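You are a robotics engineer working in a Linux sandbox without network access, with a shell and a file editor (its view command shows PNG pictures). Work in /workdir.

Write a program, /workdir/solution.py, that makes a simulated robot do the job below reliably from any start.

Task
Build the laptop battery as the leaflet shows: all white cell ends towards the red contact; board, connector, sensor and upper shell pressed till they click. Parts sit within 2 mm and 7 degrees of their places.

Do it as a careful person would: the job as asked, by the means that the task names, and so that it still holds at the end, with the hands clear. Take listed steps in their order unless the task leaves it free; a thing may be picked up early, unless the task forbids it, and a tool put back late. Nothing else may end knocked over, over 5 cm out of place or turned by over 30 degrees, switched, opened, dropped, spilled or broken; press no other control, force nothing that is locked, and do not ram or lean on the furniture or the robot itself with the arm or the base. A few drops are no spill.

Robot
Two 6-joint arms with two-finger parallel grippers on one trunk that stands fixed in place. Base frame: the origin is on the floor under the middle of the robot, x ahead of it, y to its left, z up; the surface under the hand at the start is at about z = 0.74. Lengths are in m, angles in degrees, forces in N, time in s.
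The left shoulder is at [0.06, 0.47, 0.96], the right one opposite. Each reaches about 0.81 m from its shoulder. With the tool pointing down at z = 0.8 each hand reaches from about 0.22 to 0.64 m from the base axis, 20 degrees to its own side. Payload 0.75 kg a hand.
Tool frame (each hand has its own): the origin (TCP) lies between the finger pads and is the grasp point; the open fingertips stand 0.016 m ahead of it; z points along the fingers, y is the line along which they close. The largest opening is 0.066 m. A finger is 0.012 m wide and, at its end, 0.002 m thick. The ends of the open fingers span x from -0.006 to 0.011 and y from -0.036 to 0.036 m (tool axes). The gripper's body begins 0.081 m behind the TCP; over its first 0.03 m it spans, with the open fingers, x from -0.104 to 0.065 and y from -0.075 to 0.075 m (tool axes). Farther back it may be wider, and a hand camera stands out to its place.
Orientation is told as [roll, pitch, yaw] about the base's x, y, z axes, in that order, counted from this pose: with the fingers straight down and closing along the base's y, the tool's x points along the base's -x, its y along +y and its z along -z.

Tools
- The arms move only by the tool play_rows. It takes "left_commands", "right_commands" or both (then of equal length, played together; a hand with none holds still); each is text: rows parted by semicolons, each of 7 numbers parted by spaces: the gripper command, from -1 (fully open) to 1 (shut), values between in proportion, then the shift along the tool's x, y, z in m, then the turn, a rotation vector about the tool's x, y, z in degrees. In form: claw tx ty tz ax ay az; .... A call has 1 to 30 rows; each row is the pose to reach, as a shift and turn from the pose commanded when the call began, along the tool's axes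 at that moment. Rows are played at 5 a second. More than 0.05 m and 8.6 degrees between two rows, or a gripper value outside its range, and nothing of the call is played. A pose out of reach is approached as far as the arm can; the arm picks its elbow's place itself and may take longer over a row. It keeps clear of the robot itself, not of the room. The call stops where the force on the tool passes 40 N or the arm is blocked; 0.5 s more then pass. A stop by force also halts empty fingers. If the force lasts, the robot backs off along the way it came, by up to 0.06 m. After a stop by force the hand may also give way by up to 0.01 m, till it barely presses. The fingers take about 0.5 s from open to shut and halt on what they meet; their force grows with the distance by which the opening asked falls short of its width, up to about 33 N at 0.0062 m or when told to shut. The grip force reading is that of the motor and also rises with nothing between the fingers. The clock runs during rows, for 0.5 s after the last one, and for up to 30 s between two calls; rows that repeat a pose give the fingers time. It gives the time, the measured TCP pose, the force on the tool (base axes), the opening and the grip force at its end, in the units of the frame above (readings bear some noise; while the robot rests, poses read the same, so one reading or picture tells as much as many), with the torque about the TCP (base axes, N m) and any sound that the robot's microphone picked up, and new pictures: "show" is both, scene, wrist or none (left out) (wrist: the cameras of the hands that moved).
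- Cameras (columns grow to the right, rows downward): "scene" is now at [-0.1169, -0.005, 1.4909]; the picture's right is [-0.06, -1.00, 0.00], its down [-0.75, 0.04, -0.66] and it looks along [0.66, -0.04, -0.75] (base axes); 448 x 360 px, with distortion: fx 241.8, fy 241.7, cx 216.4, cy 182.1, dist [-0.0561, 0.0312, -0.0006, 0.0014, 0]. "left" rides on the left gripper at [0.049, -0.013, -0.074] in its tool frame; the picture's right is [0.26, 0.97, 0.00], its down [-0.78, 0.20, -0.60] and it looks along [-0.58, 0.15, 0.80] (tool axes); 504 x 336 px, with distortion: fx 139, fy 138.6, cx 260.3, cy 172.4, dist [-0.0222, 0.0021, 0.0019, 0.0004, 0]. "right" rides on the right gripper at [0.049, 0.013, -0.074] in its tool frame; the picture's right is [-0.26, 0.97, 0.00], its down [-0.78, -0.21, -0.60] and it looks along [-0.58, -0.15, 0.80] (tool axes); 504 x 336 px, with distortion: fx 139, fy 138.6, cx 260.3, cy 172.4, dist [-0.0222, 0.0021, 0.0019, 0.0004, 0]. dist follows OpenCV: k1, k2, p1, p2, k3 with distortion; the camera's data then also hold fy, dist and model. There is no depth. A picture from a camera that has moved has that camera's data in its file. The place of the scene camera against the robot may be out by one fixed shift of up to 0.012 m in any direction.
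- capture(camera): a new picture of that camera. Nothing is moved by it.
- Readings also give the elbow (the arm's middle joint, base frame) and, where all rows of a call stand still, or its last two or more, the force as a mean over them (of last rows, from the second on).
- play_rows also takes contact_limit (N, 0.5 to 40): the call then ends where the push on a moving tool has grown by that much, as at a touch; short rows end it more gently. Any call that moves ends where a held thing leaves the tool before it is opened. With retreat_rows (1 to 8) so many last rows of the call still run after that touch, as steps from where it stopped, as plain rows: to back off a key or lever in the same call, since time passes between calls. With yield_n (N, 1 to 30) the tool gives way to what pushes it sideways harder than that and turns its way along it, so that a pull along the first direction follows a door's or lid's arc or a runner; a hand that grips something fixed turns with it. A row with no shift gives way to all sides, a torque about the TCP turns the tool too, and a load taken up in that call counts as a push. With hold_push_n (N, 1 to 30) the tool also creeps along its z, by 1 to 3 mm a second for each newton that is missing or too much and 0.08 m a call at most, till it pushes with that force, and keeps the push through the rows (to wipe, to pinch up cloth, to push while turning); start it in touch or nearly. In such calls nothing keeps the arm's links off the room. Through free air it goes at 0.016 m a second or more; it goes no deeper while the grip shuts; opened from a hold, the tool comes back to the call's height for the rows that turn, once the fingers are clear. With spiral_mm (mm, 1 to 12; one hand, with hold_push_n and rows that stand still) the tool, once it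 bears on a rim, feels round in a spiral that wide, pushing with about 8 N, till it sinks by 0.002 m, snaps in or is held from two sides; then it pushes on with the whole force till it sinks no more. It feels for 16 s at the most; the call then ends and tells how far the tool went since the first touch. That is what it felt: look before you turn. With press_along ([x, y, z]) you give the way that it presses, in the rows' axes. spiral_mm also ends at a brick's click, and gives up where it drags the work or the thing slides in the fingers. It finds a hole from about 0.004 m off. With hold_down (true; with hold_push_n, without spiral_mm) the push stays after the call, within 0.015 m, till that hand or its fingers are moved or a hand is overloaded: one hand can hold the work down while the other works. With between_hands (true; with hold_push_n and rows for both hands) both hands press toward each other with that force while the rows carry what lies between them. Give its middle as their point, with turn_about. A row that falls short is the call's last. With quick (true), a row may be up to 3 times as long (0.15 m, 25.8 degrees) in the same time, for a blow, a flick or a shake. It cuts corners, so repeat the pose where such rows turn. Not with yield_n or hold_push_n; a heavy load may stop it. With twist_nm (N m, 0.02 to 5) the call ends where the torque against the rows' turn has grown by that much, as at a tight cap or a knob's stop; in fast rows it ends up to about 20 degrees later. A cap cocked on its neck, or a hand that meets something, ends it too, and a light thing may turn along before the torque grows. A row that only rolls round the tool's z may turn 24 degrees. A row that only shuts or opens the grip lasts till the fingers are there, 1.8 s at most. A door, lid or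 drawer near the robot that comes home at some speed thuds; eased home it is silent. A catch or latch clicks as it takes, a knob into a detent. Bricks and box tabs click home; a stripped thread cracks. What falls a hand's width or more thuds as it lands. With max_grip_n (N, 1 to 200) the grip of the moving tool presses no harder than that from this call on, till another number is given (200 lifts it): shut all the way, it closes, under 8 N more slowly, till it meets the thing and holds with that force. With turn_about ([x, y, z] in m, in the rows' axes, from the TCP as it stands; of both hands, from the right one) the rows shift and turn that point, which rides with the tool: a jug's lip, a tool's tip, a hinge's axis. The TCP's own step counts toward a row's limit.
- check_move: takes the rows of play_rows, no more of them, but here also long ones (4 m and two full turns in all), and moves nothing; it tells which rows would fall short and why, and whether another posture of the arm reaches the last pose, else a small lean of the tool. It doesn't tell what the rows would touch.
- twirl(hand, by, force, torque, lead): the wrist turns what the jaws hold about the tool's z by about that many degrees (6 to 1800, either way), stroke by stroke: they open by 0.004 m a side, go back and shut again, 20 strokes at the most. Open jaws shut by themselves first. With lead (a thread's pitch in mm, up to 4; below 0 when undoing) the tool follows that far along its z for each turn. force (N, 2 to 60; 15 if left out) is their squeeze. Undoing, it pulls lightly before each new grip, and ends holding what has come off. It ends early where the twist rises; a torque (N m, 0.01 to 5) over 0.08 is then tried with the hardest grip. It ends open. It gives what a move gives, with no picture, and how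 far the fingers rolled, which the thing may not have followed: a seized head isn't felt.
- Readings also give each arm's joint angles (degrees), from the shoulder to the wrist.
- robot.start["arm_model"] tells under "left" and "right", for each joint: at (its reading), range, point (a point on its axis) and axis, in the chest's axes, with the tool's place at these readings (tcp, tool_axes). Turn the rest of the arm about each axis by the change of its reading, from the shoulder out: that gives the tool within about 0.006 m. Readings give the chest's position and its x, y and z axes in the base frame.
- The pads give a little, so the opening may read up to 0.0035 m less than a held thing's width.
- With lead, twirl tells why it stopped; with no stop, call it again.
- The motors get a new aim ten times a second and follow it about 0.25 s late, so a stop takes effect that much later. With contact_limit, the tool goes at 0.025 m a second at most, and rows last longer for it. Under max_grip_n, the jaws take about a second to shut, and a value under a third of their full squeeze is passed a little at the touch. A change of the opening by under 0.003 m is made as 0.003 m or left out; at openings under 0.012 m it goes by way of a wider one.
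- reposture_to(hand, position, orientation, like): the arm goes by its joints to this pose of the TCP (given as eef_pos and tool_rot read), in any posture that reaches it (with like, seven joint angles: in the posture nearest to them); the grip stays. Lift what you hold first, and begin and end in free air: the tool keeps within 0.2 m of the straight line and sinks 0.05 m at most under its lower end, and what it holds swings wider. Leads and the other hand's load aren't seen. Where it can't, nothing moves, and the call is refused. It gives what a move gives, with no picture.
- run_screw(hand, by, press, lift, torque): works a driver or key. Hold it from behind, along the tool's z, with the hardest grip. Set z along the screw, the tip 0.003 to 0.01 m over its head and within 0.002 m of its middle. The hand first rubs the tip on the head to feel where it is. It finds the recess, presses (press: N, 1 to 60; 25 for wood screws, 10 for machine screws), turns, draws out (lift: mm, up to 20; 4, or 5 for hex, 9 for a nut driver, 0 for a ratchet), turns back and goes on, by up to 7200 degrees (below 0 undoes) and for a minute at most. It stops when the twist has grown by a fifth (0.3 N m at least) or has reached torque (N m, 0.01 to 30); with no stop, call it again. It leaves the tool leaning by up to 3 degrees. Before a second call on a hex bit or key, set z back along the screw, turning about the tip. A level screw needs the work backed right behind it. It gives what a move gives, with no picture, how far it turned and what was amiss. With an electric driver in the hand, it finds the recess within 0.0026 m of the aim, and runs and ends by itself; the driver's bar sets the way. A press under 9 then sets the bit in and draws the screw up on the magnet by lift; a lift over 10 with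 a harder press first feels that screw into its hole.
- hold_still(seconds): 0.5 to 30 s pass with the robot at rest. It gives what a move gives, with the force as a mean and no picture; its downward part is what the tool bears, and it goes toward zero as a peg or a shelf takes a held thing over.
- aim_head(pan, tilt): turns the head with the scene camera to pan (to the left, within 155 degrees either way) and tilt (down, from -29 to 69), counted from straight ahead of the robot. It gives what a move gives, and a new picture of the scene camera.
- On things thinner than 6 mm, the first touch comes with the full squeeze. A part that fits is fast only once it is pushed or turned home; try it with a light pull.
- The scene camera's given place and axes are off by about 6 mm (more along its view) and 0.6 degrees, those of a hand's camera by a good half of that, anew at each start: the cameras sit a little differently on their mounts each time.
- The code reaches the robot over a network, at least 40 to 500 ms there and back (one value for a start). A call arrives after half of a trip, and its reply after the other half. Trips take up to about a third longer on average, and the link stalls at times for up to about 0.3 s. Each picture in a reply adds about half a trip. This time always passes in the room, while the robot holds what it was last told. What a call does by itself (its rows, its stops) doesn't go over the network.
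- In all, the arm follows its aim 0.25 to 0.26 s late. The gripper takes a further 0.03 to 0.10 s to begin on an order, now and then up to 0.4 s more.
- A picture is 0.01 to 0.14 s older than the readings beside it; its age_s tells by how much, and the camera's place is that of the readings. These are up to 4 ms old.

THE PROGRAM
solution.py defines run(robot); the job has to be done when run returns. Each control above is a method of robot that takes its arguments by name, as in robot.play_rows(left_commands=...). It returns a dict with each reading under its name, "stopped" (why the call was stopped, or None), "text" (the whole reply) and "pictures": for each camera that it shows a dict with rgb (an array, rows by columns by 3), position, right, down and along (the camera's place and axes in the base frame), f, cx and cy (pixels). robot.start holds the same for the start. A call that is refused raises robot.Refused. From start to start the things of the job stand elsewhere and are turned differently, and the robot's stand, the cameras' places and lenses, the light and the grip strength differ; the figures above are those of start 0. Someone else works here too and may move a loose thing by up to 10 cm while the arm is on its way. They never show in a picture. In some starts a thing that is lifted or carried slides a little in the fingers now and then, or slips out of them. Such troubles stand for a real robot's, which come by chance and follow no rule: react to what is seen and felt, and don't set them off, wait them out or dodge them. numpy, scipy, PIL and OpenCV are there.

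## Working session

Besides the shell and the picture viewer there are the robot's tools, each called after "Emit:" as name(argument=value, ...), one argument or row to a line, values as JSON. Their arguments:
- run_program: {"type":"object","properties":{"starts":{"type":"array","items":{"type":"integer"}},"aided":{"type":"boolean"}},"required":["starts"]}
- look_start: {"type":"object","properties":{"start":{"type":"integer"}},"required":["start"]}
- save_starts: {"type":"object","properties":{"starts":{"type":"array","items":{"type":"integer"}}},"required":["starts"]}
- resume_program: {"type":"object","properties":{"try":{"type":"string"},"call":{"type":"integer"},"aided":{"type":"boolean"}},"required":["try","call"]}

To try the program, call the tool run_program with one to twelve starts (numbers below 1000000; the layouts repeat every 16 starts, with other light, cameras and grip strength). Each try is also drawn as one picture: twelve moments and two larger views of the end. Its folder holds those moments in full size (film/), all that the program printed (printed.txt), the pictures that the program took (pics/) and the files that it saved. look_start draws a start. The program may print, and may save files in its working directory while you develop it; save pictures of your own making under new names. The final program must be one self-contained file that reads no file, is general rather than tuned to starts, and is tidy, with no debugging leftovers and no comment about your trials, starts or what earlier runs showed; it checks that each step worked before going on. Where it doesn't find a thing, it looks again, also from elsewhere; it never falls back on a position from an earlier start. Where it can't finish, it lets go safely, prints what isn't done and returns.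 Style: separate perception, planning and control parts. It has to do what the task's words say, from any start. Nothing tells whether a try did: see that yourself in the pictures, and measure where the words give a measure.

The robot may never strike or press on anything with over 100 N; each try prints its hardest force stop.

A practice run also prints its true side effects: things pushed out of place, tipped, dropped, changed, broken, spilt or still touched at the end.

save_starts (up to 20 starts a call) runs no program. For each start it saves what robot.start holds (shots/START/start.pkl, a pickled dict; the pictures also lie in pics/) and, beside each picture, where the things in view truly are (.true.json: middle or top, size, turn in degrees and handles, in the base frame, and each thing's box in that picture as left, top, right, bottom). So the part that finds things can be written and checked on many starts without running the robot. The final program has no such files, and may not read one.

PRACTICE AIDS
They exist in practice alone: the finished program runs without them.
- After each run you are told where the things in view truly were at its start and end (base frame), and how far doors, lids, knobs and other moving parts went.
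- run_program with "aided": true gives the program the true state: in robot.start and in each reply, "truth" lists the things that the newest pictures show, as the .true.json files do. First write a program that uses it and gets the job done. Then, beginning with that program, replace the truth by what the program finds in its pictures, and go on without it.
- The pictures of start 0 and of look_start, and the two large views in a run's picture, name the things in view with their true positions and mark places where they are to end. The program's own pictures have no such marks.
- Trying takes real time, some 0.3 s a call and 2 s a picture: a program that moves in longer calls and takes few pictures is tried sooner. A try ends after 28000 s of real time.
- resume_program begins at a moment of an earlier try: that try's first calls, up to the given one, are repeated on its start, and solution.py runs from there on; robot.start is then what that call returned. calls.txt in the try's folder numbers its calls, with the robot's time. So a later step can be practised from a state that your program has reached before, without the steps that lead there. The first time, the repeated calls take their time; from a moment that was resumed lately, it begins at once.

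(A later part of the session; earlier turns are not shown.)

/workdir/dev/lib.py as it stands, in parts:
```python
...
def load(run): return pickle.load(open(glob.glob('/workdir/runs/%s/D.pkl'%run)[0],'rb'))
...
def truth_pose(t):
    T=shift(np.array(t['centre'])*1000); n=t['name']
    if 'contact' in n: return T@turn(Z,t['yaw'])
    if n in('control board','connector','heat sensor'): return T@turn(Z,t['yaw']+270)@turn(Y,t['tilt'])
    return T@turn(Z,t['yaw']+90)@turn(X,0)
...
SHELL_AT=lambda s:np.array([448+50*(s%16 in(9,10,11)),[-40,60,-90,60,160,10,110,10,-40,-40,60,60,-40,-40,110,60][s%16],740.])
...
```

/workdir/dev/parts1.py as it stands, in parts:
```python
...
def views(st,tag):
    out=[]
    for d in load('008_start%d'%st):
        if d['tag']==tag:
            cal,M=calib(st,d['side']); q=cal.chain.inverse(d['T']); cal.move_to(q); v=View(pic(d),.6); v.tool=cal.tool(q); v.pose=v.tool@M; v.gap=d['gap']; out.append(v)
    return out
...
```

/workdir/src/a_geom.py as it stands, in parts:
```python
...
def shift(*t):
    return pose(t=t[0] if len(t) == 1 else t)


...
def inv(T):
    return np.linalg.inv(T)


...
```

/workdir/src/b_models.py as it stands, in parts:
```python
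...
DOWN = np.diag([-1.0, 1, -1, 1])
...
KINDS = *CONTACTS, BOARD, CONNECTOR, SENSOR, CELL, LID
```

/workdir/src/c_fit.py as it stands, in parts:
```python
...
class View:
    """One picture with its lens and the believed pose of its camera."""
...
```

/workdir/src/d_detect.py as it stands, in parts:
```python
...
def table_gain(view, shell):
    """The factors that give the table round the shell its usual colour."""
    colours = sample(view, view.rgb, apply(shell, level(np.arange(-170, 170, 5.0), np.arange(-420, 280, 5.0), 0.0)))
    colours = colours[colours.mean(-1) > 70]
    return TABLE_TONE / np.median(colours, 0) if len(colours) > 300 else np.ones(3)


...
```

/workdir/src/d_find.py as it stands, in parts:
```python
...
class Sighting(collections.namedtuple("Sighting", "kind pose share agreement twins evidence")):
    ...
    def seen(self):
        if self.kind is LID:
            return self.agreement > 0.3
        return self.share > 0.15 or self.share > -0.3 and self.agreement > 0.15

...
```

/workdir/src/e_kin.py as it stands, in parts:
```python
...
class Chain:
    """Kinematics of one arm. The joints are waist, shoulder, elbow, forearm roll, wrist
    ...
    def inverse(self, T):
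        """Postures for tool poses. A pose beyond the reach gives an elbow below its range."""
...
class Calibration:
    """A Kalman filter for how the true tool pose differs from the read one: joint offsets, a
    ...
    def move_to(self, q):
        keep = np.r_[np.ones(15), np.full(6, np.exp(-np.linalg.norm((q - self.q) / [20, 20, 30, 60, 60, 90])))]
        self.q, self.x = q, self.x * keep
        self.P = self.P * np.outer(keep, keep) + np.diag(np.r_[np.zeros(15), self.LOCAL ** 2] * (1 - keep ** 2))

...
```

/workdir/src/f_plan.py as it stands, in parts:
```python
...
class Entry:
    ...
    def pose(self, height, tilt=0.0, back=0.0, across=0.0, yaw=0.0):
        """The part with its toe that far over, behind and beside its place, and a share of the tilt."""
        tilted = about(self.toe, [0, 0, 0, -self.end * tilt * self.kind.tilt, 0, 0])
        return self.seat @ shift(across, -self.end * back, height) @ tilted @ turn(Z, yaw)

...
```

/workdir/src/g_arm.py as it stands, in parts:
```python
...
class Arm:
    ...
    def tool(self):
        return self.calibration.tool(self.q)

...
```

```bash
cd /workdir && cat dev/lib.py dev/cases.py dev/at.py dev/py; ls runs/020_start105/pics | head -50; cat src/c_fit.py
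```

```text
import glob,pickle,sys,time,os,json
sys.path.insert(0,'/workdir/dev')
for _f in sorted(glob.glob('/workdir/src/[a-z]_*.py')): exec(compile(open(_f).read(),_f,'exec'))
from mont import mont,bgr,zoom
np.set_printoptions(suppress=True,linewidth=200,precision=2)
if 'TABLE_TONE' not in globals(): TABLE_TONE=np.array([125.,132,138])
def overlay(view,bodies,others=(),crop=None,z=4,gamma=0.6,reach=400,col=(0,255,0)):
    o=Outline(view,bodies,others,reach)
    px=o.locate(o.edges(bodies))[0] if len(o.edge) else np.zeros((0,2))
    if crop is None:
        lo=np.maximum(px.min(0)-8,0).astype(int); hi=np.minimum(px.max(0)+8,[view.width,view.height]).astype(int); crop=(*lo,*hi)
    im=bgr({'rgb':view.rgb.clip(0,255).astype(np.uint8)},crop,z,False,gamma)
    for u,v in (px-crop[:2]+.5)*z:
        if 0<=u<im.shape[1] and 0<=v<im.shape[0]: im[int(v),int(u)]=col
    return im
def load(run): return pickle.load(open(glob.glob('/workdir/runs/%s/D.pkl'%run)[0],'rb'))
def pic(d): return d['o']['pictures'][d['side']]
def trace_fit(*a): pass
def trace_call(*a): pass
def note(*a): pass
def survey(s):
    D=load('012_start%d'%s); views=[]
    for d in D['views']:
        v=View(d['pic']); v.pose,v.tool,v.gap,v.q,v.side=d['pose'],d['tool'],d['gap'],d['q'],d['side']; views.append(v)
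    S=View(D['scene']); S.rgb*=table_gain(S,D['shell'])
    for vs in(views[:9],views[9:]):
        g=np.median([table_gain(v,D['shell']) for v in vs[:4]],0)
        for v in vs: v.rgb*=g
    return D,views,S
def truth_pose(t):
    T=shift(np.array(t['centre'])*1000); n=t['name']
    if 'contact' in n: return T@turn(Z,t['yaw'])
    if n in('control board','connector','heat sensor'): return T@turn(Z,t['yaw']+270)@turn(Y,t['tilt'])
    return T@turn(Z,t['yaw']+90)@turn(X,0)
def truth_parts(s):
    names={k.name:k for k in KINDS}; seen={}
    for f in sorted(glob.glob('/workdir/shots/%d/pics/*.true.json'%(s%16))):
        for t in json.load(open(f))['things']:
            if t['name'] in names: seen[tuple(t['centre'])]=(names[t['name']],truth_pose(t))
    return list(seen.values())

SHELL_AT=lambda s:np.array([448+50*(s%16 in(9,10,11)),[-40,60,-90,60,160,10,110,10,-40,-40,60,60,-40,-40,110,60][s%16],740.])
class FakeArm:
    def __init__(s,side):
        s.side,s.sign=side,1 if side=='left' else -1; s.chain=Chain([60,470*s.sign,960]); s.calibration=Calibration(s.chain); s.opening=66; s.mishaps=[]
        s.q=s.calibration.posture(pointing([300,380*s.sign,1010],-30*s.sign))
    def solids(s): return []
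    tool=property(lambda s:s.calibration.tool(s.q))
def describe(T):
    return 'lean %.0f'%np.degrees(np.arccos(-T[2,2]))
def load_state(run,k):
    S=pickle.load(open(glob.glob('/workdir/runs/%s*/st/%d.pkl'%(run,k))[0],'rb')); B=Bench(); B.shell,B.play=S['shell'],S['play']
    B.clutter=Clutter.__new__(Clutter); B.clutter.__dict__.update(S['clutter'])
    for d in S['parts']:
        p=Part(KINDS[d['kind']],d['lying']); p.__dict__.update(d,kind=p.kind); p.place=None if d['place'] is None else p.kind.places[d['place']]; B.parts.append(p)
    arms=[FakeArm('left'),FakeArm('right')]
    for a,d in zip(arms,S['arms']): a.calibration.x,a.calibration.P,a.calibration.q=d['cal']; a.mount=d['mount']
    return B,arms,Planner(B,arms)
def trace_case(*a): pass
from lib import *
def cases(run):
    out=[]
    for f in sorted(glob.glob('/workdir/runs/%s*/cases.pkl'%run)):
        for c in pickle.load(open(f,'rb')): c['dir']=os.path.dirname(f); c['name']=c['dir'].split('/')[-1][:3]+'_'+c['dir'].split('start')[-1]+':%d'%c['fit']; out.append(c)
    return out
@functools.lru_cache(None)
def pics_of(d,side):
    fs=sorted(glob.glob('%s/pics/*_%s.json'%(d,side)),key=lambda f:int(os.path.basename(f).split('_')[0])); js=[json.load(open(f)) for f in fs]
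    return fs,js,np.array([j['position'] for j in js])*1000
def view_of(c,w):
    fs,js,P=pics_of(c['dir'],w['side']); s=1 if w['side']=='left' else -1
    T=Chain([60,470*s,960]).forward(w['q']); p=apply(T,[49,-13*s,-74])
    n=np.array([int(os.path.basename(f).split('_')[0]) for f in fs])
    d=np.linalg.norm(P-p,axis=1); k=np.argmin(d+0.02*abs(n-w['n']*1.08)) if 'told' not in w else np.argmin(np.linalg.norm(P-w['told'],axis=1)+1e-4*abs(n-w['n']))
    j=dict(js[k]); j['rgb']=cv2.imread(fs[k][:-5]+'.png')[:,:,::-1]
    v=View(j,w['gain']); v.pose,v.tool,v.gap,v.q=w['pose'],w['tool'],w['gap'],w['q']; v.off=apply(inv(T),P[k]); v.file=fs[k]; v.side=w['side']; return v
def crop(v,T,kind,size=420,hmax=65,gamma=.6,flip=-1):
    px=v.project(apply(T,np.concatenate(kind.shape.corners)))
    lo,hi=px.min(0).clip(0),px.max(0).clip(max=(503,335)); m=(lo+hi)/2; h=min(max(hi-lo)/2+6,hmax)
    z=size/2/h*flip; M=np.array([[z,0,size/2-z*m[0]],[0,z,size/2-z*m[1]]])
    im=cv2.warpAffine(v.rgb.clip(0,255).astype(np.uint8)[:,:,::-1],M,(size,size),flags=cv2.INTER_CUBIC)
    return ((im/255.)**gamma*255).astype(np.uint8),M
def draw(im,M,v,bodies,others=(),col=(255,0,255)):
    o=Outline(v,bodies,others,400)
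    if len(o.edge):
        for u,w in o.locate(o.edges(bodies))[0]@M[:,:2].T+M[:,2]:
            if 0<=u<im.shape[1]-1 and 0<=w<im.shape[0]-1: im[int(w+.5),int(u+.5)]=col
    return im
# at.py RUN x y z n0 n1 [radius]: crops round a base-frame point in all pictures (told poses)
from lib import *
run=glob.glob('/workdir/runs/%s*'%sys.argv[1])[0]; P=np.array(list(map(float,sys.argv[2:5]))); n0,n1=int(sys.argv[5]),int(sys.argv[6]); R=float(sys.argv[7]) if len(sys.argv)>7 else 70
far=float(sys.argv[8]) if len(sys.argv)>8 else 330
ims=[]
for f in sorted(glob.glob(run+'/pics/*.json'),key=lambda f:int(os.path.basename(f).split('_')[0])):
    n=int(os.path.basename(f).split('_')[0])
    if not n0<=n<=n1 or 'true' in f: continue
    j=json.load(open(f)); j['rgb']=cv2.imread(f[:-5]+'.png')[:,:,::-1]; v=View(j); p=apply(inv(v.pose),P); px=v.pixels(p)
    if p[2]<20 or not v.inside(px) or (np.linalg.norm(p)>far and 'scene' not in f): continue
    h=R*v.lens[0,0]/p[2]; z=110/h*(1 if 'scene' in f else -1); M=np.array([[z,0,110-z*px[0]],[0,z,110-z*px[1]]])
    im=cv2.warpAffine(v.rgb.astype(np.uint8)[:,:,::-1],M,(220,220),flags=cv2.INTER_CUBIC); im=((im/255.)**.7*255).astype(np.uint8)
    cv2.circle(im,(110,110),2,(255,0,255),-1); cv2.putText(im,os.path.basename(f)[:-5],(3,13),0,.45,(0,255,255),1); ims.append(im)
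print(len(ims))
if len(ims)>36: ims=[ims[int(k)] for k in np.linspace(0,len(ims)-1,36)]
ims+= [0*ims[0]]*(-len(ims)%6); cv2.imwrite('/workdir/v/a.png',np.vstack([np.hstack(ims[k:k+6]) for k in range(0,len(ims),6)]))
#!/bin/bash
cd /workdir; OMP_NUM_THREADS=1 OPENBLAS_NUM_THREADS=1 PYTHONPATH=/workdir/dev:$PYTHONPATH python3 "$@"
000_left.json
000_left.png
000_right.json
000_right.png
000_scene.json
000_scene.png
006_scene.json
006_scene.png
007_left.json
007_left.png
008_left.json
008_left.png
010_left.json
010_left.png
011_left.json
011_left.png
013_left.json
013_left.png
014_left.json
014_left.png
016_left.json
016_left.png
019_left.json
019_left.png
020_left.json
020_left.png
025_right.json
025_right.png
026_right.json
026_right.png
028_right.json
028_right.png
029_right.json
029_right.png
033_right.json
033_right.png
034_right.json
034_right.png
038_right.json
038_right.png
041_right.json
041_right.png
042_right.json
042_right.png
046_right.json
046_right.png
048_right.json
048_right.png
056_right.json
056_right.png
# ======================================================================================
# Perception: pictures, and the fitting of shapes to their edges
# ======================================================================================

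class View:
    """One picture with its lens and the believed pose of its camera."""

    BLUR = 0.6

    def __init__(self, picture, gain=1.0):
        self.lens = np.array([[picture["f"], 0, picture["cx"]],
                              [0, picture["fy"], picture["cy"]], [0, 0, 1]])
        self.dist = np.array(picture["dist"], float)
        axes = np.array([picture["right"], picture["down"], picture["along"]], float).T
        self.told = pose(Rotation.from_matrix(axes).as_matrix(),
                         1000 * np.array(picture["position"]))
        self.pose = self.told.copy()
        self.rgb = np.asarray(picture["rgb"], np.float32) * np.float32(gain)
        self.height, self.width = self.rgb.shape[:2]
        self.arm = self.q = self.tool = self.gap = None

    def pixels(self, points):
        """Pixels of points that are given in the camera's frame."""
        depth = np.maximum(points[..., 2], 1.0)
        x, y = points[..., 0] / depth, points[..., 1] / depth
        k1, k2, p1, p2, k3 = self.dist
        r2 = np.minimum(x * x + y * y, 9.0)
        gain = 1 + r2 * (k1 + r2 * (k2 + r2 * k3))
        u = x * gain + 2 * p1 * x * y + p2 * (r2 + 2 * x * x)
        v = y * gain + p1 * (r2 + 2 * y * y) + 2 * p2 * x * y
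        return np.stack([u, v], -1) * self.lens.diagonal()[:2] + self.lens[:2, 2]

    def project(self, points):
        return self.pixels(apply(inv(self.pose), points))

    def rays(self, pixels):
        """Directions, in the base frame, in which pixels look."""
        flat = cv2.undistortPointsIter(np.array(pixels, float).reshape(-1, 1, 2), self.lens,
                                       self.dist, None, None, (3, 20, 1e-6)).reshape(-1, 2)
        return np.c_[flat, np.ones(len(flat))] @ self.pose[:3, :3].T

    def on_level(self, pixels, z):
        rays, eye = self.rays(pixels), self.pose[:3, 3]
        return eye + rays * ((z - eye[2]) / rays[:, 2:])

    def inside(self, pixels, margin=3):
        return ((pixels > margin) & (pixels < np.array([self.width, self.height]) - 1 - margin)).all(-1)

    @property
    def hand(self):
        """The fingers that stand in the picture."""
        return [] if self.tool is None else fingers(self.tool, self.gap)

    @functools.lru_cache(maxsize=8)
    def slopes(self, smooth):
        """The picture's gradient (rows, columns, direction, colour), a pixel weight that
        evens out strong and faint edges, and the local brightness."""
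        soft = cv2.GaussianBlur(self.rgb, (0, 0), smooth)
        slope = np.stack(np.gradient(soft, axis=(1, 0)), 2)
        step = np.sqrt((slope ** 2).sum((2, 3))) * np.float32(2.5 * self.width_of_edge(smooth))
        step = cv2.GaussianBlur(cv2.dilate(step, np.ones((5, 5))), (0, 0), 1.5)
        return slope, 1 / (step + 25), cv2.GaussianBlur(self.rgb.mean(2), (0, 0), 3)

    def width_of_edge(self, smooth):
        return np.sqrt(self.BLUR ** 2 + smooth ** 2 + 1 / 3)


def cast(bodies, eye, rays, shrink=0.0):
    """Depth and shaded colour of what rays meet among (shape, pose) pairs."""
    first = np.full(len(rays), np.inf)
    colour = np.tile(TABLE_TONE, (len(rays), 1))
    for shape, T in bodies:
        centre = T[:3, 3] - eye
        near = np.flatnonzero(centre @ centre - (rays @ centre) ** 2 / (rays ** 2).sum(1) < shape.radius ** 2)
        if len(near):
            t, tone, normal = shape.cast(-centre @ T[:3, :3], rays[near] @ T[:3, :3], shrink)
            hit = t < first[near]
            first[near[hit]] = t[hit]
            colour[near[hit]] = tone[hit] * (0.6 + 0.4 * np.maximum(normal[hit] @ T[2, :3], 0))[:, None]
    return first, colour


class Outline:
    """Points along the visible edges of some bodies, grouped into short pieces, each with
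    the contrast that the bodies' colours let one expect."""

    STEP, PIECE = 1.0, 9

    def __init__(self, view, bodies, others=(), reach=260.0):
        self.view = view
        self.eyes = [apply(inv(T), view.pose[:3, 3]) for _, T in bodies]
        edges = self.edges(bodies)
        probe = view.pixels(edges[:, :1] + np.linspace(0, 1, 9)[:, None] * np.diff(edges, axis=1))
        pace = np.linalg.norm(np.diff(probe, axis=1), axis=2).clip(1e-3, 150)
        run = np.c_[np.zeros(len(pace)), pace.cumsum(1)]
        count = np.ceil(run[:, -1] / self.STEP).astype(int)
        self.edge = np.repeat(np.arange(len(edges)), count)
        self.along = np.concatenate([np.interp((np.arange(n) + 0.5) / n * r[-1], r, np.linspace(0, 1, 9))
                                     for n, r in zip(count, run)])
        self.part = 1.0 / count[self.edge]
        self.length = run[self.edge, -1] * self.part
        self.piece = self.edge * 1000 + np.concatenate([np.arange(n) * max(1, round(n / self.PIECE)) // n
                                                        for n in count])
        points = self.points(edges)
        self.keep((points[:, 2] > 12) & view.inside(view.pixels(points), 4)
                  & (np.linalg.norm(points, axis=1) < reach))
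        eye, scene = view.pose[:3, 3], list(bodies) + list(others)
        rays = apply(view.pose, self.points(edges)) - eye
        self.keep(cast(scene, eye, rays, 0.03)[0] > 1)
        if not len(self.edge):
            self.expected = np.zeros((0, 3))
            return
        pixels, normals = self.locate(edges)
        first, count = np.unique(self.piece, return_index=True, return_counts=True)[1:]
        middle = first + count // 2
        ahead, behind = (cast(scene, eye, view.rays(pixels[middle] + side * normals[middle]))[1]
                         for side in (0.15, -0.15))
        self.expected = 2 * (ahead - behind) / (ahead + behind).mean(1, keepdims=True)

    def keep(self, chosen):
        self.edge, self.along = self.edge[chosen], self.along[chosen]
        self.part, self.length = self.part[chosen], self.length[chosen]
        self.piece = np.unique(self.piece[chosen], return_inverse=True)[1]

    def edges(self, bodies):
        camera = inv(self.view.pose)
        return np.concatenate([apply(camera @ T, shape.outline(eye))
                               for (shape, T), eye in zip(bodies, self.eyes)])

    def points(self, edges, ahead=0.0):
        t = (self.along + ahead * self.part)[:, None]
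        return edges[self.edge, 0] * (1 - t) + edges[self.edge, 1] * t

    def locate(self, edges):
        pixels = self.view.pixels(self.points(edges))
        run = self.view.pixels(self.points(edges, 0.1)) - pixels
        normals = run[:, ::-1] * [1, -1]
        return pixels, normals / (np.linalg.norm(normals, axis=1, keepdims=True) + 1e-12)

    def scores(self, points, normals, chosen, smooth):
        """From -1 to 1, for each of a stack of placings of the chosen points: how well the
        picture shows the expected contrasts there. Hue counts for more than shade."""
        view = self.view
        slope, weight, _ = view.slopes(smooth)
        wanted = 3 * self.expected - 2 * self.expected.mean(1, keepdims=True)
        wanted = (wanted / (np.linalg.norm(wanted, axis=1, keepdims=True) + 1))[self.piece[chosen]].astype(np.float32)
        at = view.pixels(points).astype(np.float32)
        total = 0.0
        for k in (0, 1):
            seen = cv2.remap(slope[:, :, k] * weight[..., None], at, None, cv2.INTER_LINEAR)
            total += seen.reshape(len(at), -1) @ (wanted * normals[:, k:k + 1]).ravel()
        return total * 2.5 * view.width_of_edge(smooth) / (np.linalg.norm(wanted, axis=1).sum() + 1e-6)

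    def agreement(self, bodies, smooth=0.6):
        if len(self.edge) < 10:
            return 0.0
        edges = self.edges(bodies)
        return float(self.scores(self.points(edges)[None], self.locate(edges)[1], slice(None), smooth)[0])

    def linearise(self, place, x, spread):
        """Some of the points, their normals, and how they move for each parameter's spread."""
        size = np.linalg.norm(self.expected, axis=1)[self.piece]
        chosen = np.flatnonzero(size >= min(0.3, np.median(size)))
        chosen = chosen[::1 + len(chosen) // 400]
        edges = self.edges(place(x))
        points, normals = self.points(edges)[chosen], self.locate(edges)[1][chosen]
        moves = np.stack([self.points(self.edges(place(x + 0.01 * e)))[chosen] - points for e in np.diag(spread)])
        across = ((self.view.pixels(points + moves) - self.view.pixels(points)) * normals).sum(2)
        return chosen, points, normals, 100 * moves, 100 * across

    def equations(self, place, x, smooth):
        """Normal equations for a step of the parameters x of place(x). The picture's gradient
        is explained by blurred edges whose contrasts are solved for along with the step."""
        view, size = self.view, len(x)
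        slope, weight, level = view.slopes(smooth)
        pixels, normals = self.locate(self.edges(place(x)))
        moves = np.stack([((view.pixels(self.points(self.edges(place(x + 0.01 * e)))) - pixels) * normals).sum(1)
                          for e in np.eye(size)], 1) * 100
        width = view.width_of_edge(smooth)
        radius = int(np.ceil(2.4 * width))
        grid = np.array([g for g in itertools.product(range(-radius, radius + 1), repeat=2)
                         if np.hypot(*g) <= radius + 0.5])
        near = np.rint(pixels).astype(int)[:, None] + grid
        offset = near - pixels[:, None]
        bell = np.exp(-(offset ** 2).sum(2) / (2 * width ** 2)) / (2 * np.pi * width ** 2)
        bell *= self.length[:, None] * view.inside(near, 0)
        flank = bell * (offset * normals[:, None]).sum(2) / width ** 2
        cells, row = np.unique(near[..., 1].clip(0, view.height - 1) * view.width
                               + near[..., 0].clip(0, view.width - 1), return_inverse=True)
        row = (2 * row.reshape(bell.shape)[..., None] + [0, 1]).ravel()
        starts = np.arange(len(pixels) + 1) * 2 * len(grid)

        def spread(values):
            return sparse.csc_matrix(((values[..., None] * normals[:, None]).ravel(), row, starts),
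                                     (2 * len(cells), len(pixels)))

        member = sparse.csr_matrix((np.ones(len(pixels)), self.piece, np.arange(len(pixels) + 1)))
        drawn, moved = (spread(bell) @ member).tocsr(), spread(flank)
        seen = slope.reshape(-1, 2, 3)[cells].reshape(-1, 3)
        even = np.repeat(weight.ravel()[cells], 2) * 3.3
        centre = near[:, len(grid) // 2]
        bright = member.T @ level[centre[:, 1].clip(0, view.height - 1),
                                  centre[:, 0].clip(0, view.width - 1)] / np.bincount(self.piece)
        likely = self.expected * bright[:, None]
        firm = 1 / (0.6 * np.linalg.norm(likely, axis=1) + 0.15 * bright + 3) ** 2
        trust = even
        for _ in range(2):
            weighted = sparse.diags(trust) @ drawn
            solver = splu((weighted.T @ weighted + sparse.diags(firm)).tocsc())
            contrast = solver.solve(weighted.T @ (seen * trust[:, None]) + firm[:, None] * likely)
            left = seen - drawn @ contrast
            used, misfit = trust, (left ** 2).sum(1) * even ** 2
            trust = even / np.sqrt(1 + np.repeat(misfit[::2] + misfit[1::2], 2) * width ** 2 / 0.2)
        H, g = np.zeros((size, size)), np.zeros(size)
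        for k in range(3):
            J = (moved @ (contrast[self.piece, k:k + 1] * moves)) * used[:, None]
            cross = weighted.T @ J
            H += J.T @ J - cross.T @ solver.solve(cross)
            g += J.T @ (left[:, k] * used)
        return H, g


class Fit:
    """Fits parameters, which are expected within `spread` of zero, to pictures. A sight is a
    view, a function from the parameters to (shape, pose) pairs, and bodies that may hide them."""

    def __init__(self, sights, spread, x=None, reach=260.0):
        self.sights, self.spread, self.reach = sights, np.asarray(spread, float), reach
        self.x = np.zeros(len(spread)) if x is None else np.array(x, float)
        self.information = np.zeros((len(spread), len(spread)))
        self.agreement = self.length = 0.0

    def outlines(self):
        found = [(Outline(view, place(self.x), others, self.reach), place) for view, place, others in self.sights]
        return [(outline, place) for outline, place in found if len(outline.edge) >= 10]

    def search(self, scales=(3.0, 1.6, 0.8), swarm=1500):
        """Move to the best agreement that a swarm finds as it is narrowed scale by scale."""
        parts = [(outline, *outline.linearise(place, self.x, self.spread)) for outline, place in self.outlines()]
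        if not parts:
            return self
        chance, size = np.random.default_rng(len(parts[0][2])), len(self.x)
        across = np.concatenate([part[-1] for part in parts], 1)
        steps = np.r_[np.zeros((1, size)), chance.normal(size=(swarm, size))]
        for scale in np.repeat(scales, 3):
            score = np.mean([outline.scores(points + np.tensordot(steps, moves, 1), normals, chosen, scale)
                             for outline, chosen, points, normals, moves, _ in parts], 0)
            best = steps[np.argsort(0.002 * ((steps + self.x / self.spread) ** 2).sum(1) - score)[:20]]
            tight = 4 * np.eye(size) + across @ across.T * size / (across.shape[1] * scale ** 2)
            noise = chance.normal(size=(300, size)) @ np.linalg.inv(np.linalg.cholesky(tight))
            steps = np.r_[best, np.repeat(best, 15, 0) + noise]
        self.x = self.x + best[0] * self.spread
        return self

    def refine(self, smoothing=(1.0, 0.6)):
        prior = np.diag(self.spread ** -2.0)
        for smooth in smoothing:
            outlines = self.outlines()
            for _ in range(5 if outlines else 0):
                H, g = map(sum, zip(*(outline.equations(place, self.x, smooth) for outline, place in outlines)))
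                step = np.linalg.solve(H + prior, g - prior @ self.x)
                self.x, self.information = self.x + 1.2 * step, H
                if step @ H @ step < 1.0:
                    break
        self.length = sum(len(outline.edge) for outline, _ in outlines)
        self.agreement = sum(len(outline.edge) * outline.agreement(place(self.x))
                             for outline, place in outlines) / max(self.length, 1)
        return self

    @property
    def covariance(self):
        return np.linalg.inv(self.information + np.diag(self.spread ** -2.0))
```

```bash
cd /workdir && dev/py dev/at.py 020_start105 406 -279 755 0 200 45 420
```

```text
39
```

View /workdir/v/a.png

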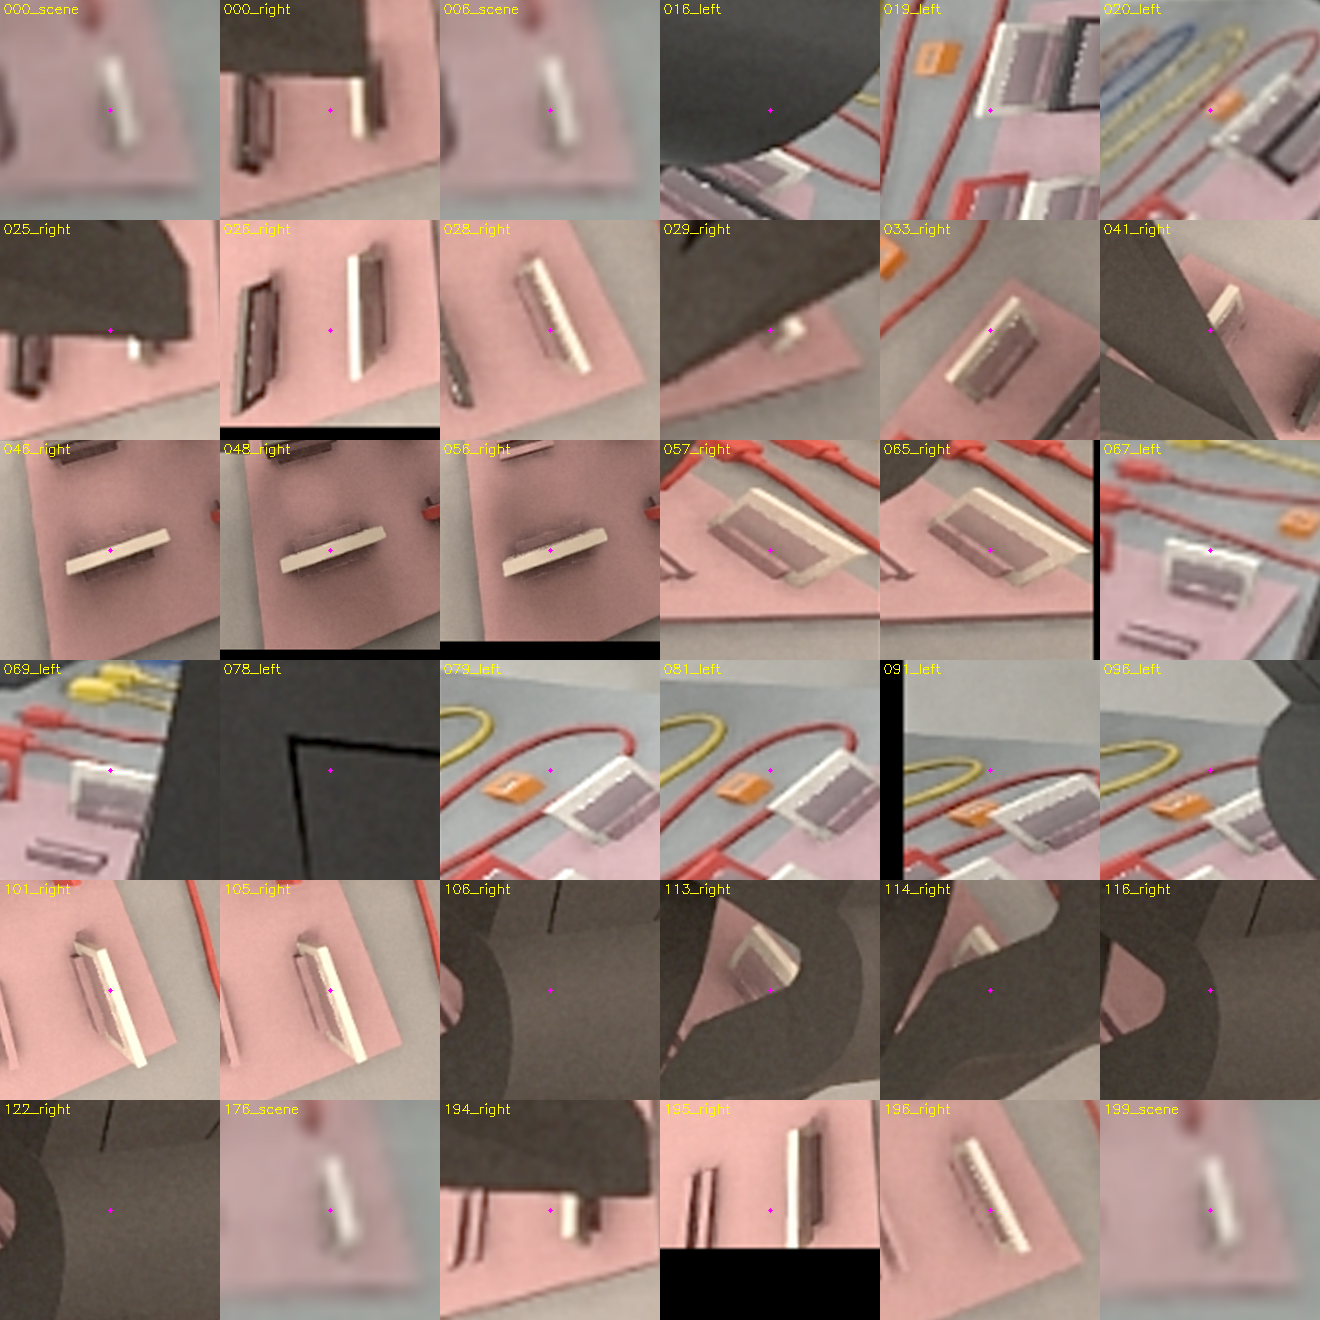

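```bash
cd /workdir && cat src/e_kin.py; ls runs | awk -F_ '{print $1}' | uniq -c | tail -12; ls runs/*/st/0.pkl | wc -l; head -c 1500 runs/020_start105/calls.txt
```

```text
# ======================================================================================
# Kinematics, and where the tool truly is
# ======================================================================================

class Chain:
    """Kinematics of one arm. The joints are waist, shoulder, elbow, forearm roll, wrist
    pitch and wrist roll; all functions take stacks of postures or poses."""

    UPPER, FORE, HAND = np.array([59.5, 0.0, 300.0]), 300.0, 200.0
    LOW = np.array([-170, -100, 24, -170, 10, -171])
    HIGH = np.array([170, 69.3, 148, 170, 122, 171])
    WEIGHT = np.array([1, 2, 1, 1, 1, 1])
    STIFFNESS = np.array([0.75, 4.6, 4.0, 0.18, 0.65, 0.18])  # N m for each degree

    def __init__(self, shoulder):
        self.shoulder = np.asarray(shoulder, float)

    @staticmethod
    def spin(axis, angles):
        c, s = np.cos(np.radians(angles)), np.sin(np.radians(angles))
        i, j = (axis + 1) % 3, (axis + 2) % 3
        R = np.zeros(np.shape(angles) + (3, 3))
        R[..., axis, axis], R[..., i, i], R[..., j, j], R[..., j, i], R[..., i, j] = 1, c, c, s, -s
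        return R

    def forward(self, q):
        q = np.moveaxis(np.asarray(q, float), -1, 0)
        waist = self.spin(2, q[0])
        fore = waist @ self.spin(1, q[1] + q[2])
        R = fore @ self.spin(2, q[3]) @ self.spin(1, q[4]) @ self.spin(2, q[5])
        T = np.zeros(R.shape[:-2] + (4, 4))
        T[..., :3, :3], T[..., 3, 3] = R, 1
        T[..., :3, 3] = (self.shoulder + waist @ self.spin(1, q[1]) @ self.UPPER
                         + self.FORE * fore[..., 2] + self.HAND * R[..., 2])
        return T

    def inverse(self, T):
        """Postures for tool poses. A pose beyond the reach gives an elbow below its range."""
        R = T[..., :3, :3]
        x, y, z = np.moveaxis(T[..., :3, 3] - self.HAND * R[..., 2] - self.shoulder, -1, 0)
        upper, offset = np.linalg.norm(self.UPPER), np.arctan2(self.UPPER[0], self.UPPER[2])
        cos = ((x * x + y * y + z * z - upper ** 2 - self.FORE ** 2) / (2 * upper * self.FORE)).clip(-1, 1)
        bend = np.arccos(cos)
        lift = np.arctan2(np.hypot(x, y), z) - np.arctan2(self.FORE * np.sin(bend), upper + self.FORE * cos)
        waist, shoulder, elbow = np.degrees([np.arctan2(y, x), lift - offset, bend + offset])
        M = np.swapaxes(self.spin(2, waist) @ self.spin(1, shoulder + elbow), -1, -2) @ R
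        wrist = np.degrees([np.arctan2(M[..., 1, 2], M[..., 0, 2]), np.arccos(M[..., 2, 2].clip(-1, 1)),
                            np.arctan2(M[..., 2, 1], -M[..., 2, 0])])
        return np.stack([waist, shoulder, elbow, *wrist], -1)

    def give(self, q, force):
        """How far the joints give way when the fingertips push with a force."""
        tips = (self.forward(q + 0.01 * np.r_[np.zeros((1, 6)), np.eye(6)]) @ TIP)[:, :3, 3]
        return (tips[1:] - tips[0]) / np.radians(0.01) / 1000 @ force / self.STIFFNESS

    def margin(self, q):
        """Degrees that are left to the nearest joint limit; those of the shoulder count double."""
        return (np.minimum(q - self.LOW, self.HIGH - q) * self.WEIGHT).min(-1)

    def limited(self, q):
        return np.clip(q, self.LOW - 3 / self.WEIGHT, self.HIGH + 2 / self.WEIGHT ** 2)


class Calibration:
    """A Kalman filter for how the true tool pose differs from the read one: joint offsets, a
    shift of the shoulder and of the tool, sag, and a rest that holds only near one posture."""

    LASTING = np.array([1.4, 0.4, 0.5, 3.0, 2.5, 2.5, 10.0, 10.0, 3.0, 1.0, 0.7, 1.0, 0.4, 0.4, 0.5])
    LOCAL = np.array([0.7, 0.7, 0.7, 0.3, 0.3, 0.3])

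    def __init__(self, chain):
        self.chain, self.q = chain, np.zeros(6)
        self.x = np.zeros(21)
        self.P = np.diag(np.r_[self.LASTING, self.LOCAL] ** 2)

    @staticmethod
    def offsets(q, x):
        upper, fore, hand = np.sin(np.radians([q[..., 1], q[..., 1] + q[..., 2], q[..., 1] + q[..., 2] + q[..., 4]]))
        load = np.stack([0 * fore, 0.6 * (upper + fore) - 1, fore - 1, 0 * fore, hand, 0 * fore], -1)
        return x[:6] + load * x[[12, 12, 13, 13, 14, 14]]

    def tool(self, q, x=None):
        """The true tool pose at these joint readings."""
        x = self.x if x is None else x
        return shift(x[6:9]) @ self.chain.forward(q + self.offsets(q, x)) @ shift(x[9:12]) @ from_vector(x[15:])

    def posture(self, T):
        """The joint readings at which the tool truly has that pose."""
        x = self.x
        q = self.chain.inverse(shift(-x[6:9]) @ T @ inv(shift(x[9:12]) @ from_vector(x[15:])))
        return q - self.offsets(q - self.offsets(q, x), x)

    def margin(self, T):
        return self.chain.margin(self.posture(T))

    def move_to(self, q):
        keep = np.r_[np.ones(15), np.full(6, np.exp(-np.linalg.norm((q - self.q) / [20, 20, 30, 60, 60, 90])))]
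        self.q, self.x = q, self.x * keep
        self.P = self.P * np.outer(keep, keep) + np.diag(np.r_[np.zeros(15), self.LOCAL ** 2] * (1 - keep ** 2))

    def jacobian(self):
        back = inv(self.tool(self.q))
        return np.array([to_vector(back @ self.tool(self.q, self.x + 0.01 * e)) for e in np.eye(21)]).T * 100

    def doubt(self):
        """A matrix that turns six unit normal numbers into an error of the tool pose."""
        J = self.jacobian()
        return np.linalg.cholesky(J @ self.P @ J.T + np.eye(6) * 0.02 ** 2)

    def learn(self, found, covariance):
        """Take in what a picture told about those six numbers."""
        gain = self.P @ self.jacobian().T @ np.linalg.inv(self.doubt()).T
        self.x = self.x + gain @ found
        self.P = self.P - gain @ (np.eye(6) - covariance) @ gain.T


class Lag:
    """A Kalman filter for how far each joint rests from its command: it sags under the arm's
    weight, and friction holds it back against the way that it last went."""

    USUAL = np.array([[0, 0, 0.08, 0], [0, -1.0, 0.15, 0.85], [0, -0.4, 0.2, 0.2],
                      [0, 0, 0.12, 0], [0, -0.1, 0.23, 0], [0, 0, 0.14, 0]])
    DOUBT = np.array([[0.1, 0, 0.1, 0], [0.2, 0.7, 0.1, 0.3], [0.2, 0.4, 0.1, 0.15],
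                      [0.1, 0, 0.1, 0], [0.2, 0.3, 0.1, 0], [0.1, 0, 0.1, 0]])

    def __init__(self):
        self.x, self.P = self.USUAL.copy(), self.DOUBT[:, None] ** 2 * np.eye(4)

    @staticmethod
    def terms(q, way):
        upper, fore, hand = np.sin(np.radians([q[1] + 11, q[1] + q[2], q[1] + q[2] + q[4]]))
        load = np.array([0, 0.7 * upper + 0.3 * fore, fore, 0, hand, 0])
        return np.c_[np.ones(6), load, way, way * load]

    def expected(self, q, way):
        return (self.terms(q, way) * self.x).sum(1)

    def learn(self, q, way, lag, travelled):
        self.P = self.P + np.diag([1, 0, 0.05, 0]) * (0.07 ** 2 + 0.1 ** 2 * min(travelled / 20, 1))
        terms = self.terms(q, way)
        spread = np.einsum("jab,jb->ja", self.P, terms)
        gain = spread / ((spread * terms).sum(1, keepdims=True) + 0.15 ** 2)
        self.x = self.x + gain * np.clip(lag - self.expected(q, way), -1, 1)[:, None]
        self.P = self.P - gain[:, :, None] * spread[:, None]
      2 009
      2 010
      3 011
     12 012
      3 013
     12 014
      1 015
      4 016
     12 017
      1 018
     12 019
      8 020
51
1 0.9 s reposture_to
2 4.6 s play_rows
3 5.6 s reposture_to
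4 7.6 s play_rows
5 8.0 s capture
6 10.9 s play_rows
7 13.2 s play_rows
8 16.0 s play_rows
9 18.4 s play_rows
10 23.0 s play_rows
11 26.1 s play_rows
12 31.1 s play_rows
13 36.0 s play_rows
14 37.9 s play_rows
15 41.3 s play_rows
16 50.4 s play_rows
17 51.8 s play_rows
18 53.9 s play_rows
19 56.3 s play_rows
20 59.1 s play_rows
21 61.5 s play_rows
22 66.5 s play_rows
23 70.8 s play_rows
24 75.4 s play_rows
25 80.4 s play_rows
26 81.7 s play_rows
27 86.6 s play_rows
28 89.5 s play_rows
29 93.8 s play_rows
30 102.9 s play_rows
31 128.0 s play_rows
32 129.9 s play_rows
33 131.6 s play_rows
34 133.3 s play_rows
35 134.5 s play_rows
36 135.8 s play_rows
37 137.1 s play_rows
38 139.1 s play_rows
39 140.9 s play_rows
40 145.3 s play_rows
41 147.3 s play_rows
42 149.2 s play_rows
43 150.4 s play_rows
44 152.0 s play_rows
45 153.8 s play_rows
46 155.7 s play_rows
47 159.9 s play_rows
48 164.2 s play_rows
49 166.1 s play_rows
50 167.8 s play_rows
51 169.1 s play_rows
52 170.3 s play_rows
53 171.6 s play_rows
54 173.2 s play_rows
55 174.5 s play_rows
56 176.5 s play_rows
57 178.5 s play_rows
58 183.5 s play_rows
59 186.6 s play_rows
60 188.6 s play_rows
61 189.8 s play_rows
62 191.1 s play_rows
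63 192.3 s play_rows
64 194.4 s play_rows
65 196.0 s play_rows
66 197.4 s play_rows
67 199.1 s play_rows
68 200.7 s play_rows
69 202.9 s play_rows
70 204.5 s play_rows
71 206.4 s play_rows
72 208.3 s play_rows
73 214.1 s play_rows
74 215
```

```bash
cd /workdir && cat src/a_geom.py
```

```text
import collections
import functools
import itertools
import re

import cv2
import numpy as np
from scipy import sparse
from scipy.sparse.linalg import splu
from scipy.spatial import ConvexHull
from scipy.spatial.transform import Rotation

# ======================================================================================
# Geometry. Lengths are in mm, angles in degrees, poses are 4 x 4 matrices.
# ======================================================================================

X, Y, Z = np.eye(3)
TABLE_Z = 740.0


def unit(v):
    return np.asarray(v, float) / np.linalg.norm(v)


def pose(R=np.eye(3), t=(0, 0, 0)):
    T = np.eye(4)
    T[:3, :3], T[:3, 3] = R, t
    return T


def shift(*t):
    return pose(t=t[0] if len(t) == 1 else t)


def turn(axis, angle=1.0):
    return pose(cv2.Rodrigues(np.radians(np.asarray(axis, float) * angle))[0])


def inv(T):
    return np.linalg.inv(T)


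def apply(T, points):
    """Points moved by a pose, or by each of a stack of poses."""
    offset = T[:3, 3] if T.ndim == 2 else T[..., None, :3, 3]
    return np.asarray(points, float) @ np.swapaxes(T[..., :3, :3], -1, -2) + offset


def from_vector(v):
    """The pose for a shift and a rotation vector."""
    return shift(v[:3]) @ turn(v[3:])


def to_vector(T):
    return np.r_[T[:3, 3], Rotation.from_matrix(T[:3, :3]).as_rotvec(degrees=True)]


def about(frame, v):
    """The motion v, told in the given frame, as a motion of the frame's parent."""
    return frame @ from_vector(v) @ inv(frame)


def distance(A, B):
    """How far two poses lie apart, in mm and degrees."""
    v = to_vector(inv(A) @ B)
    return np.linalg.norm(v[:3]), np.linalg.norm(v[3:])


def between(A, B, step=30.0, angle=6.0):
    """Poses along the straight way from A to B, without A."""
    v = to_vector(inv(A) @ B)
    count = int(max(np.linalg.norm(v[:3]) / step, np.linalg.norm(v[3:]) / angle)) + 1
    return [A @ from_vector(v * k / count) for k in range(1, count + 1)]


def swing(a, b):
    """The least turn that takes direction a to direction b."""
    axis = np.cross(a, b)
    return turn(axis / (np.linalg.norm(axis) + 1e-12), np.degrees(np.arctan2(np.linalg.norm(axis), a @ b)))


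def heading(v):
    return np.degrees(np.arctan2(v[1], v[0]))


def wrap(angle):
    return (angle + 180.0) % 360.0 - 180.0


class Shape:
    """Coloured convex solids and the edges that they show in a picture."""

    CORNERS = np.array(list(itertools.product((0, 1), repeat=3)))
    BOX_EDGES = np.array([(a, a | b) for a in range(8) for b in (1, 2, 4) if not a & b])

    def __init__(self):
        self.planes, self.colours, self.corners = [], [], []
        self.edges = np.zeros((0, 2, 3))

    def box(self, x, y, z, colour, edges=True):
        span = np.sort(np.array([x, y, z], float))
        corners = span[np.arange(3), self.CORNERS]
        self.planes.append(np.c_[np.r_[np.eye(3), -np.eye(3)], np.r_[-span[:, 1], span[:, 0]]])
        self.colours.append(colour)
        self.corners.append(corners)
        return self.lines(corners[self.BOX_EDGES]) if edges else self

    def hull(self, points, colour):
        self.planes.append(np.unique(ConvexHull(points).equations.round(4), axis=0))
        self.colours.append(colour)
        self.corners.append(np.array(points, float))
        return self

    def patch(self, x, y, z, colour):
        """A flat mark on a face; the span across the face is a single number."""
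        spans = [np.array(s, float) if np.ndim(s) else s + np.array([-0.01, 0.01]) for s in (x, y, z)]
        edges = Shape().box(*spans, colour).edges
        flat = [np.ndim(s) for s in (x, y, z)].index(0)
        return self.box(*spans, colour, False).lines(edges[(edges[:, :, flat] == spans[flat][0]).all(1)])

    def lines(self, edges):
        self.edges = np.concatenate([self.edges, np.asarray(edges, float)])
        return self

    def radius(self):
        return np.linalg.norm(np.concatenate(self.corners), axis=1).max()

    def outline(self, eye):
        """The edges for an eye at that place."""
        return self.edges

    def clearance(self, points):
        """At least how far points lie outside the solids."""
        return np.min([(points @ planes[:, :3].T + planes[:, 3]).max(-1) for planes in self.planes], 0)

    def cast(self, eye, rays, shrink=0.0):
        """Where each ray first enters a solid (in ray lengths), its colour and its normal."""
        first = np.full(len(rays), np.inf)
        colour, normal = np.zeros((2, len(rays), 3))
        for planes, tone in zip(self.planes, self.colours):
            slope = rays @ planes[:, :3].T
            slope[slope == 0] = 1e-9
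            t = -(planes[:, :3] @ eye + planes[:, 3] + shrink) / slope
            entry = np.where(slope < 0, t, -np.inf)
            near = entry.max(1)
            hit = (near < np.where(slope > 0, t, np.inf).min(1)) & (near > 0) & (near < first)
            first[hit], colour[hit] = near[hit], tone
            normal[hit] = planes[entry[hit].argmax(1), :3]
        return first, colour, normal


class Rod(Shape):
    """A round bar along y, in lengths of different colours."""

    SIDES = 24

    def __init__(self, radius, ends, colours):
        super().__init__()
        angles = np.arange(self.SIDES) * 2 * np.pi / self.SIDES
        ring = 1.005 * radius * np.c_[np.cos(angles), np.zeros(self.SIDES), np.sin(angles)]
        self.rings = [ring + y * Y for y in ends]
        for first, second, colour in zip(self.rings, self.rings[1:], colours):
            self.hull(np.r_[first, second], colour)
        for ring in self.rings:
            self.lines(np.stack([ring, np.roll(ring, 1, 0)], 1))

    def disc(self, end, share, colour):
        """A round mark on an end face, as a share of its width."""
        ring = self.rings[end] * (share, 1, share)
        return self.hull(np.r_[ring - 0.01 * Y, ring + 0.01 * Y], colour).lines(np.stack([ring, np.roll(ring, 1, 0)], 1))

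    def outline(self, eye):
        across = self.rings[0][:, ::2] - eye[::2]
        bearing = (across[:, 0] * eye[2] - across[:, 1] * eye[0]) / np.linalg.norm(across, axis=1)
        return np.r_[self.edges, [(first[k], second[k]) for k in (bearing.argmin(), bearing.argmax())
                                  for first, second in zip(self.rings, self.rings[1:])]]
```

```bash
cd /workdir && cat > dev/resurvey.py <<'E'
from lib import *
def all_runs(): return [os.path.dirname(os.path.dirname(f)) for f in sorted(glob.glob('/workdir/runs/*/st/0.pkl'))]
def _pic(f):
    j=json.load(open(f)); j['rgb']=cv2.imread(f[:-5]+'.png')[:,:,::-1]; return j
def layout_truth(s):
    """kind, pose of all parts at the start of a layout, from every run's printed truth and the shots"""
    names={k.name:k for k in KINDS}; seen={}
    for f in glob.glob('/workdir/shots/*/pics/*.true.json'):
        if int(f.split('/')[-3])%16!=s%16: continue
        for t in json.load(open(f))['things']:
            if t['name'] in names: seen[t['name'],tuple(np.round(t['centre'],2)[:2])]=(names[t['name']],truth_pose(t))
    return list(seen.values())
def resurvey(d):
    S=pickle.load(open(d+'/st/0.pkl','rb')); s=int(d.split('start')[-1]); views=[]
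    num=lambda f:int(os.path.basename(f).split('_')[0])
    for side,sign,A in zip(('left','right'),(1,-1),S['arms']):
        fs=sorted(glob.glob('%s/pics/*_%s.json'%(d,side)),key=num)[1:10]
        chain=Chain([60,470*sign,960]); cal=Calibration(chain); cal.x,cal.P,cal.q=A['cal']
        R=np.array([[.26*sign,.97,0],[-.78,.205*sign,-.6],[-.58,.15*sign,.8]]).T
        m=pickle.load(open('/workdir/dev/mount0.pkl','rb'))[side]
        for f,gap in zip(fs,(66,66,66,66,66,66,36,66,36)):
            v=View(_pic(f),A['gain']); v.q=chain.inverse(v.told@inv(m)); v.gap=gap; v.side=side
            cal.move_to(v.q); v.tool=cal.tool(v.q); v.pose=v.tool@A['mount']; v.file=f; views.append(v)
    sc=View(_pic(sorted(glob.glob(d+'/pics/*_scene.json'),key=num)[1])); sc.rgb*=table_gain(sc,S['shell'])
    F=S['shell']@shift(-SHELL_AT(s))
    return S,views,sc,[(k,F@T) for k,T in layout_truth(s)]
E
cat > dev/t.py <<'E'
from lib import *
S=pickle.load(open('/workdir/shots/0/start.pkl','rb')); out={}
for side in('left','right'):
    told=pose(Rotation.from_euler('xyz',S[side+'_tool_rot'],degrees=True).as_matrix(),1000*np.array(S[side+'_eef_pos']))@DOWN
    out[side]=inv(told)@View(S['pictures'][side]).told; print(out[side])
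pickle.dump(out,open('/workdir/dev/mount0.pkl','wb'))
from resurvey import *
for s in range(16): print(s,collections.Counter(k.name for k,T in layout_truth(s)).values())
E
dev/py dev/t.py; ls shots
```

```text
[[  0.26  -0.78  -0.58  48.79]
 [  0.97   0.2    0.15 -13.29]
 [ -0.    -0.6    0.8  -73.63]
 [  0.     0.     0.     1.  ]]
[[ -0.26  -0.78  -0.58  49.19]
 [  0.97  -0.21  -0.15  12.62]
 [ -0.    -0.6    0.8  -73.83]
 [  0.     0.     0.     1.  ]]
0 dict_values([1, 2, 1, 6, 1, 1, 1, 1])
1 dict_values([1, 2, 1, 6, 1, 1, 1, 1])
2 dict_values([1, 2, 1, 6, 1, 1, 1, 1])
3 dict_values([1, 2, 1, 6, 1, 1, 1, 1])
4 dict_values([1, 2, 1, 6, 1, 1, 1, 1])
5 dict_values([1, 2, 1, 6, 1, 1, 1, 1])
6 dict_values([1, 2, 1, 6, 1, 1, 1, 1])
7 dict_values([1, 2, 1, 6, 1, 1, 1, 1])
8 dict_values([1, 2, 1, 6, 1, 1, 1, 1])
9 dict_values([1, 2, 1, 6, 1, 1, 1, 1])
10 dict_values([1, 2, 1, 6, 1, 1, 1, 1])
11 dict_values([1, 2, 1, 6, 1, 1, 1, 1])
12 dict_values([1, 2, 1, 6, 1, 1, 1, 1])
13 dict_values([1, 2, 1, 6, 1, 1, 1, 1])
14 dict_values([1, 2, 1, 6, 1, 1, 1])
15 dict_values([1, 2, 1, 6, 1, 1, 1, 1])
0
1
10
11
12
13
14
15
2
3
4
5
6
7
8
9
```

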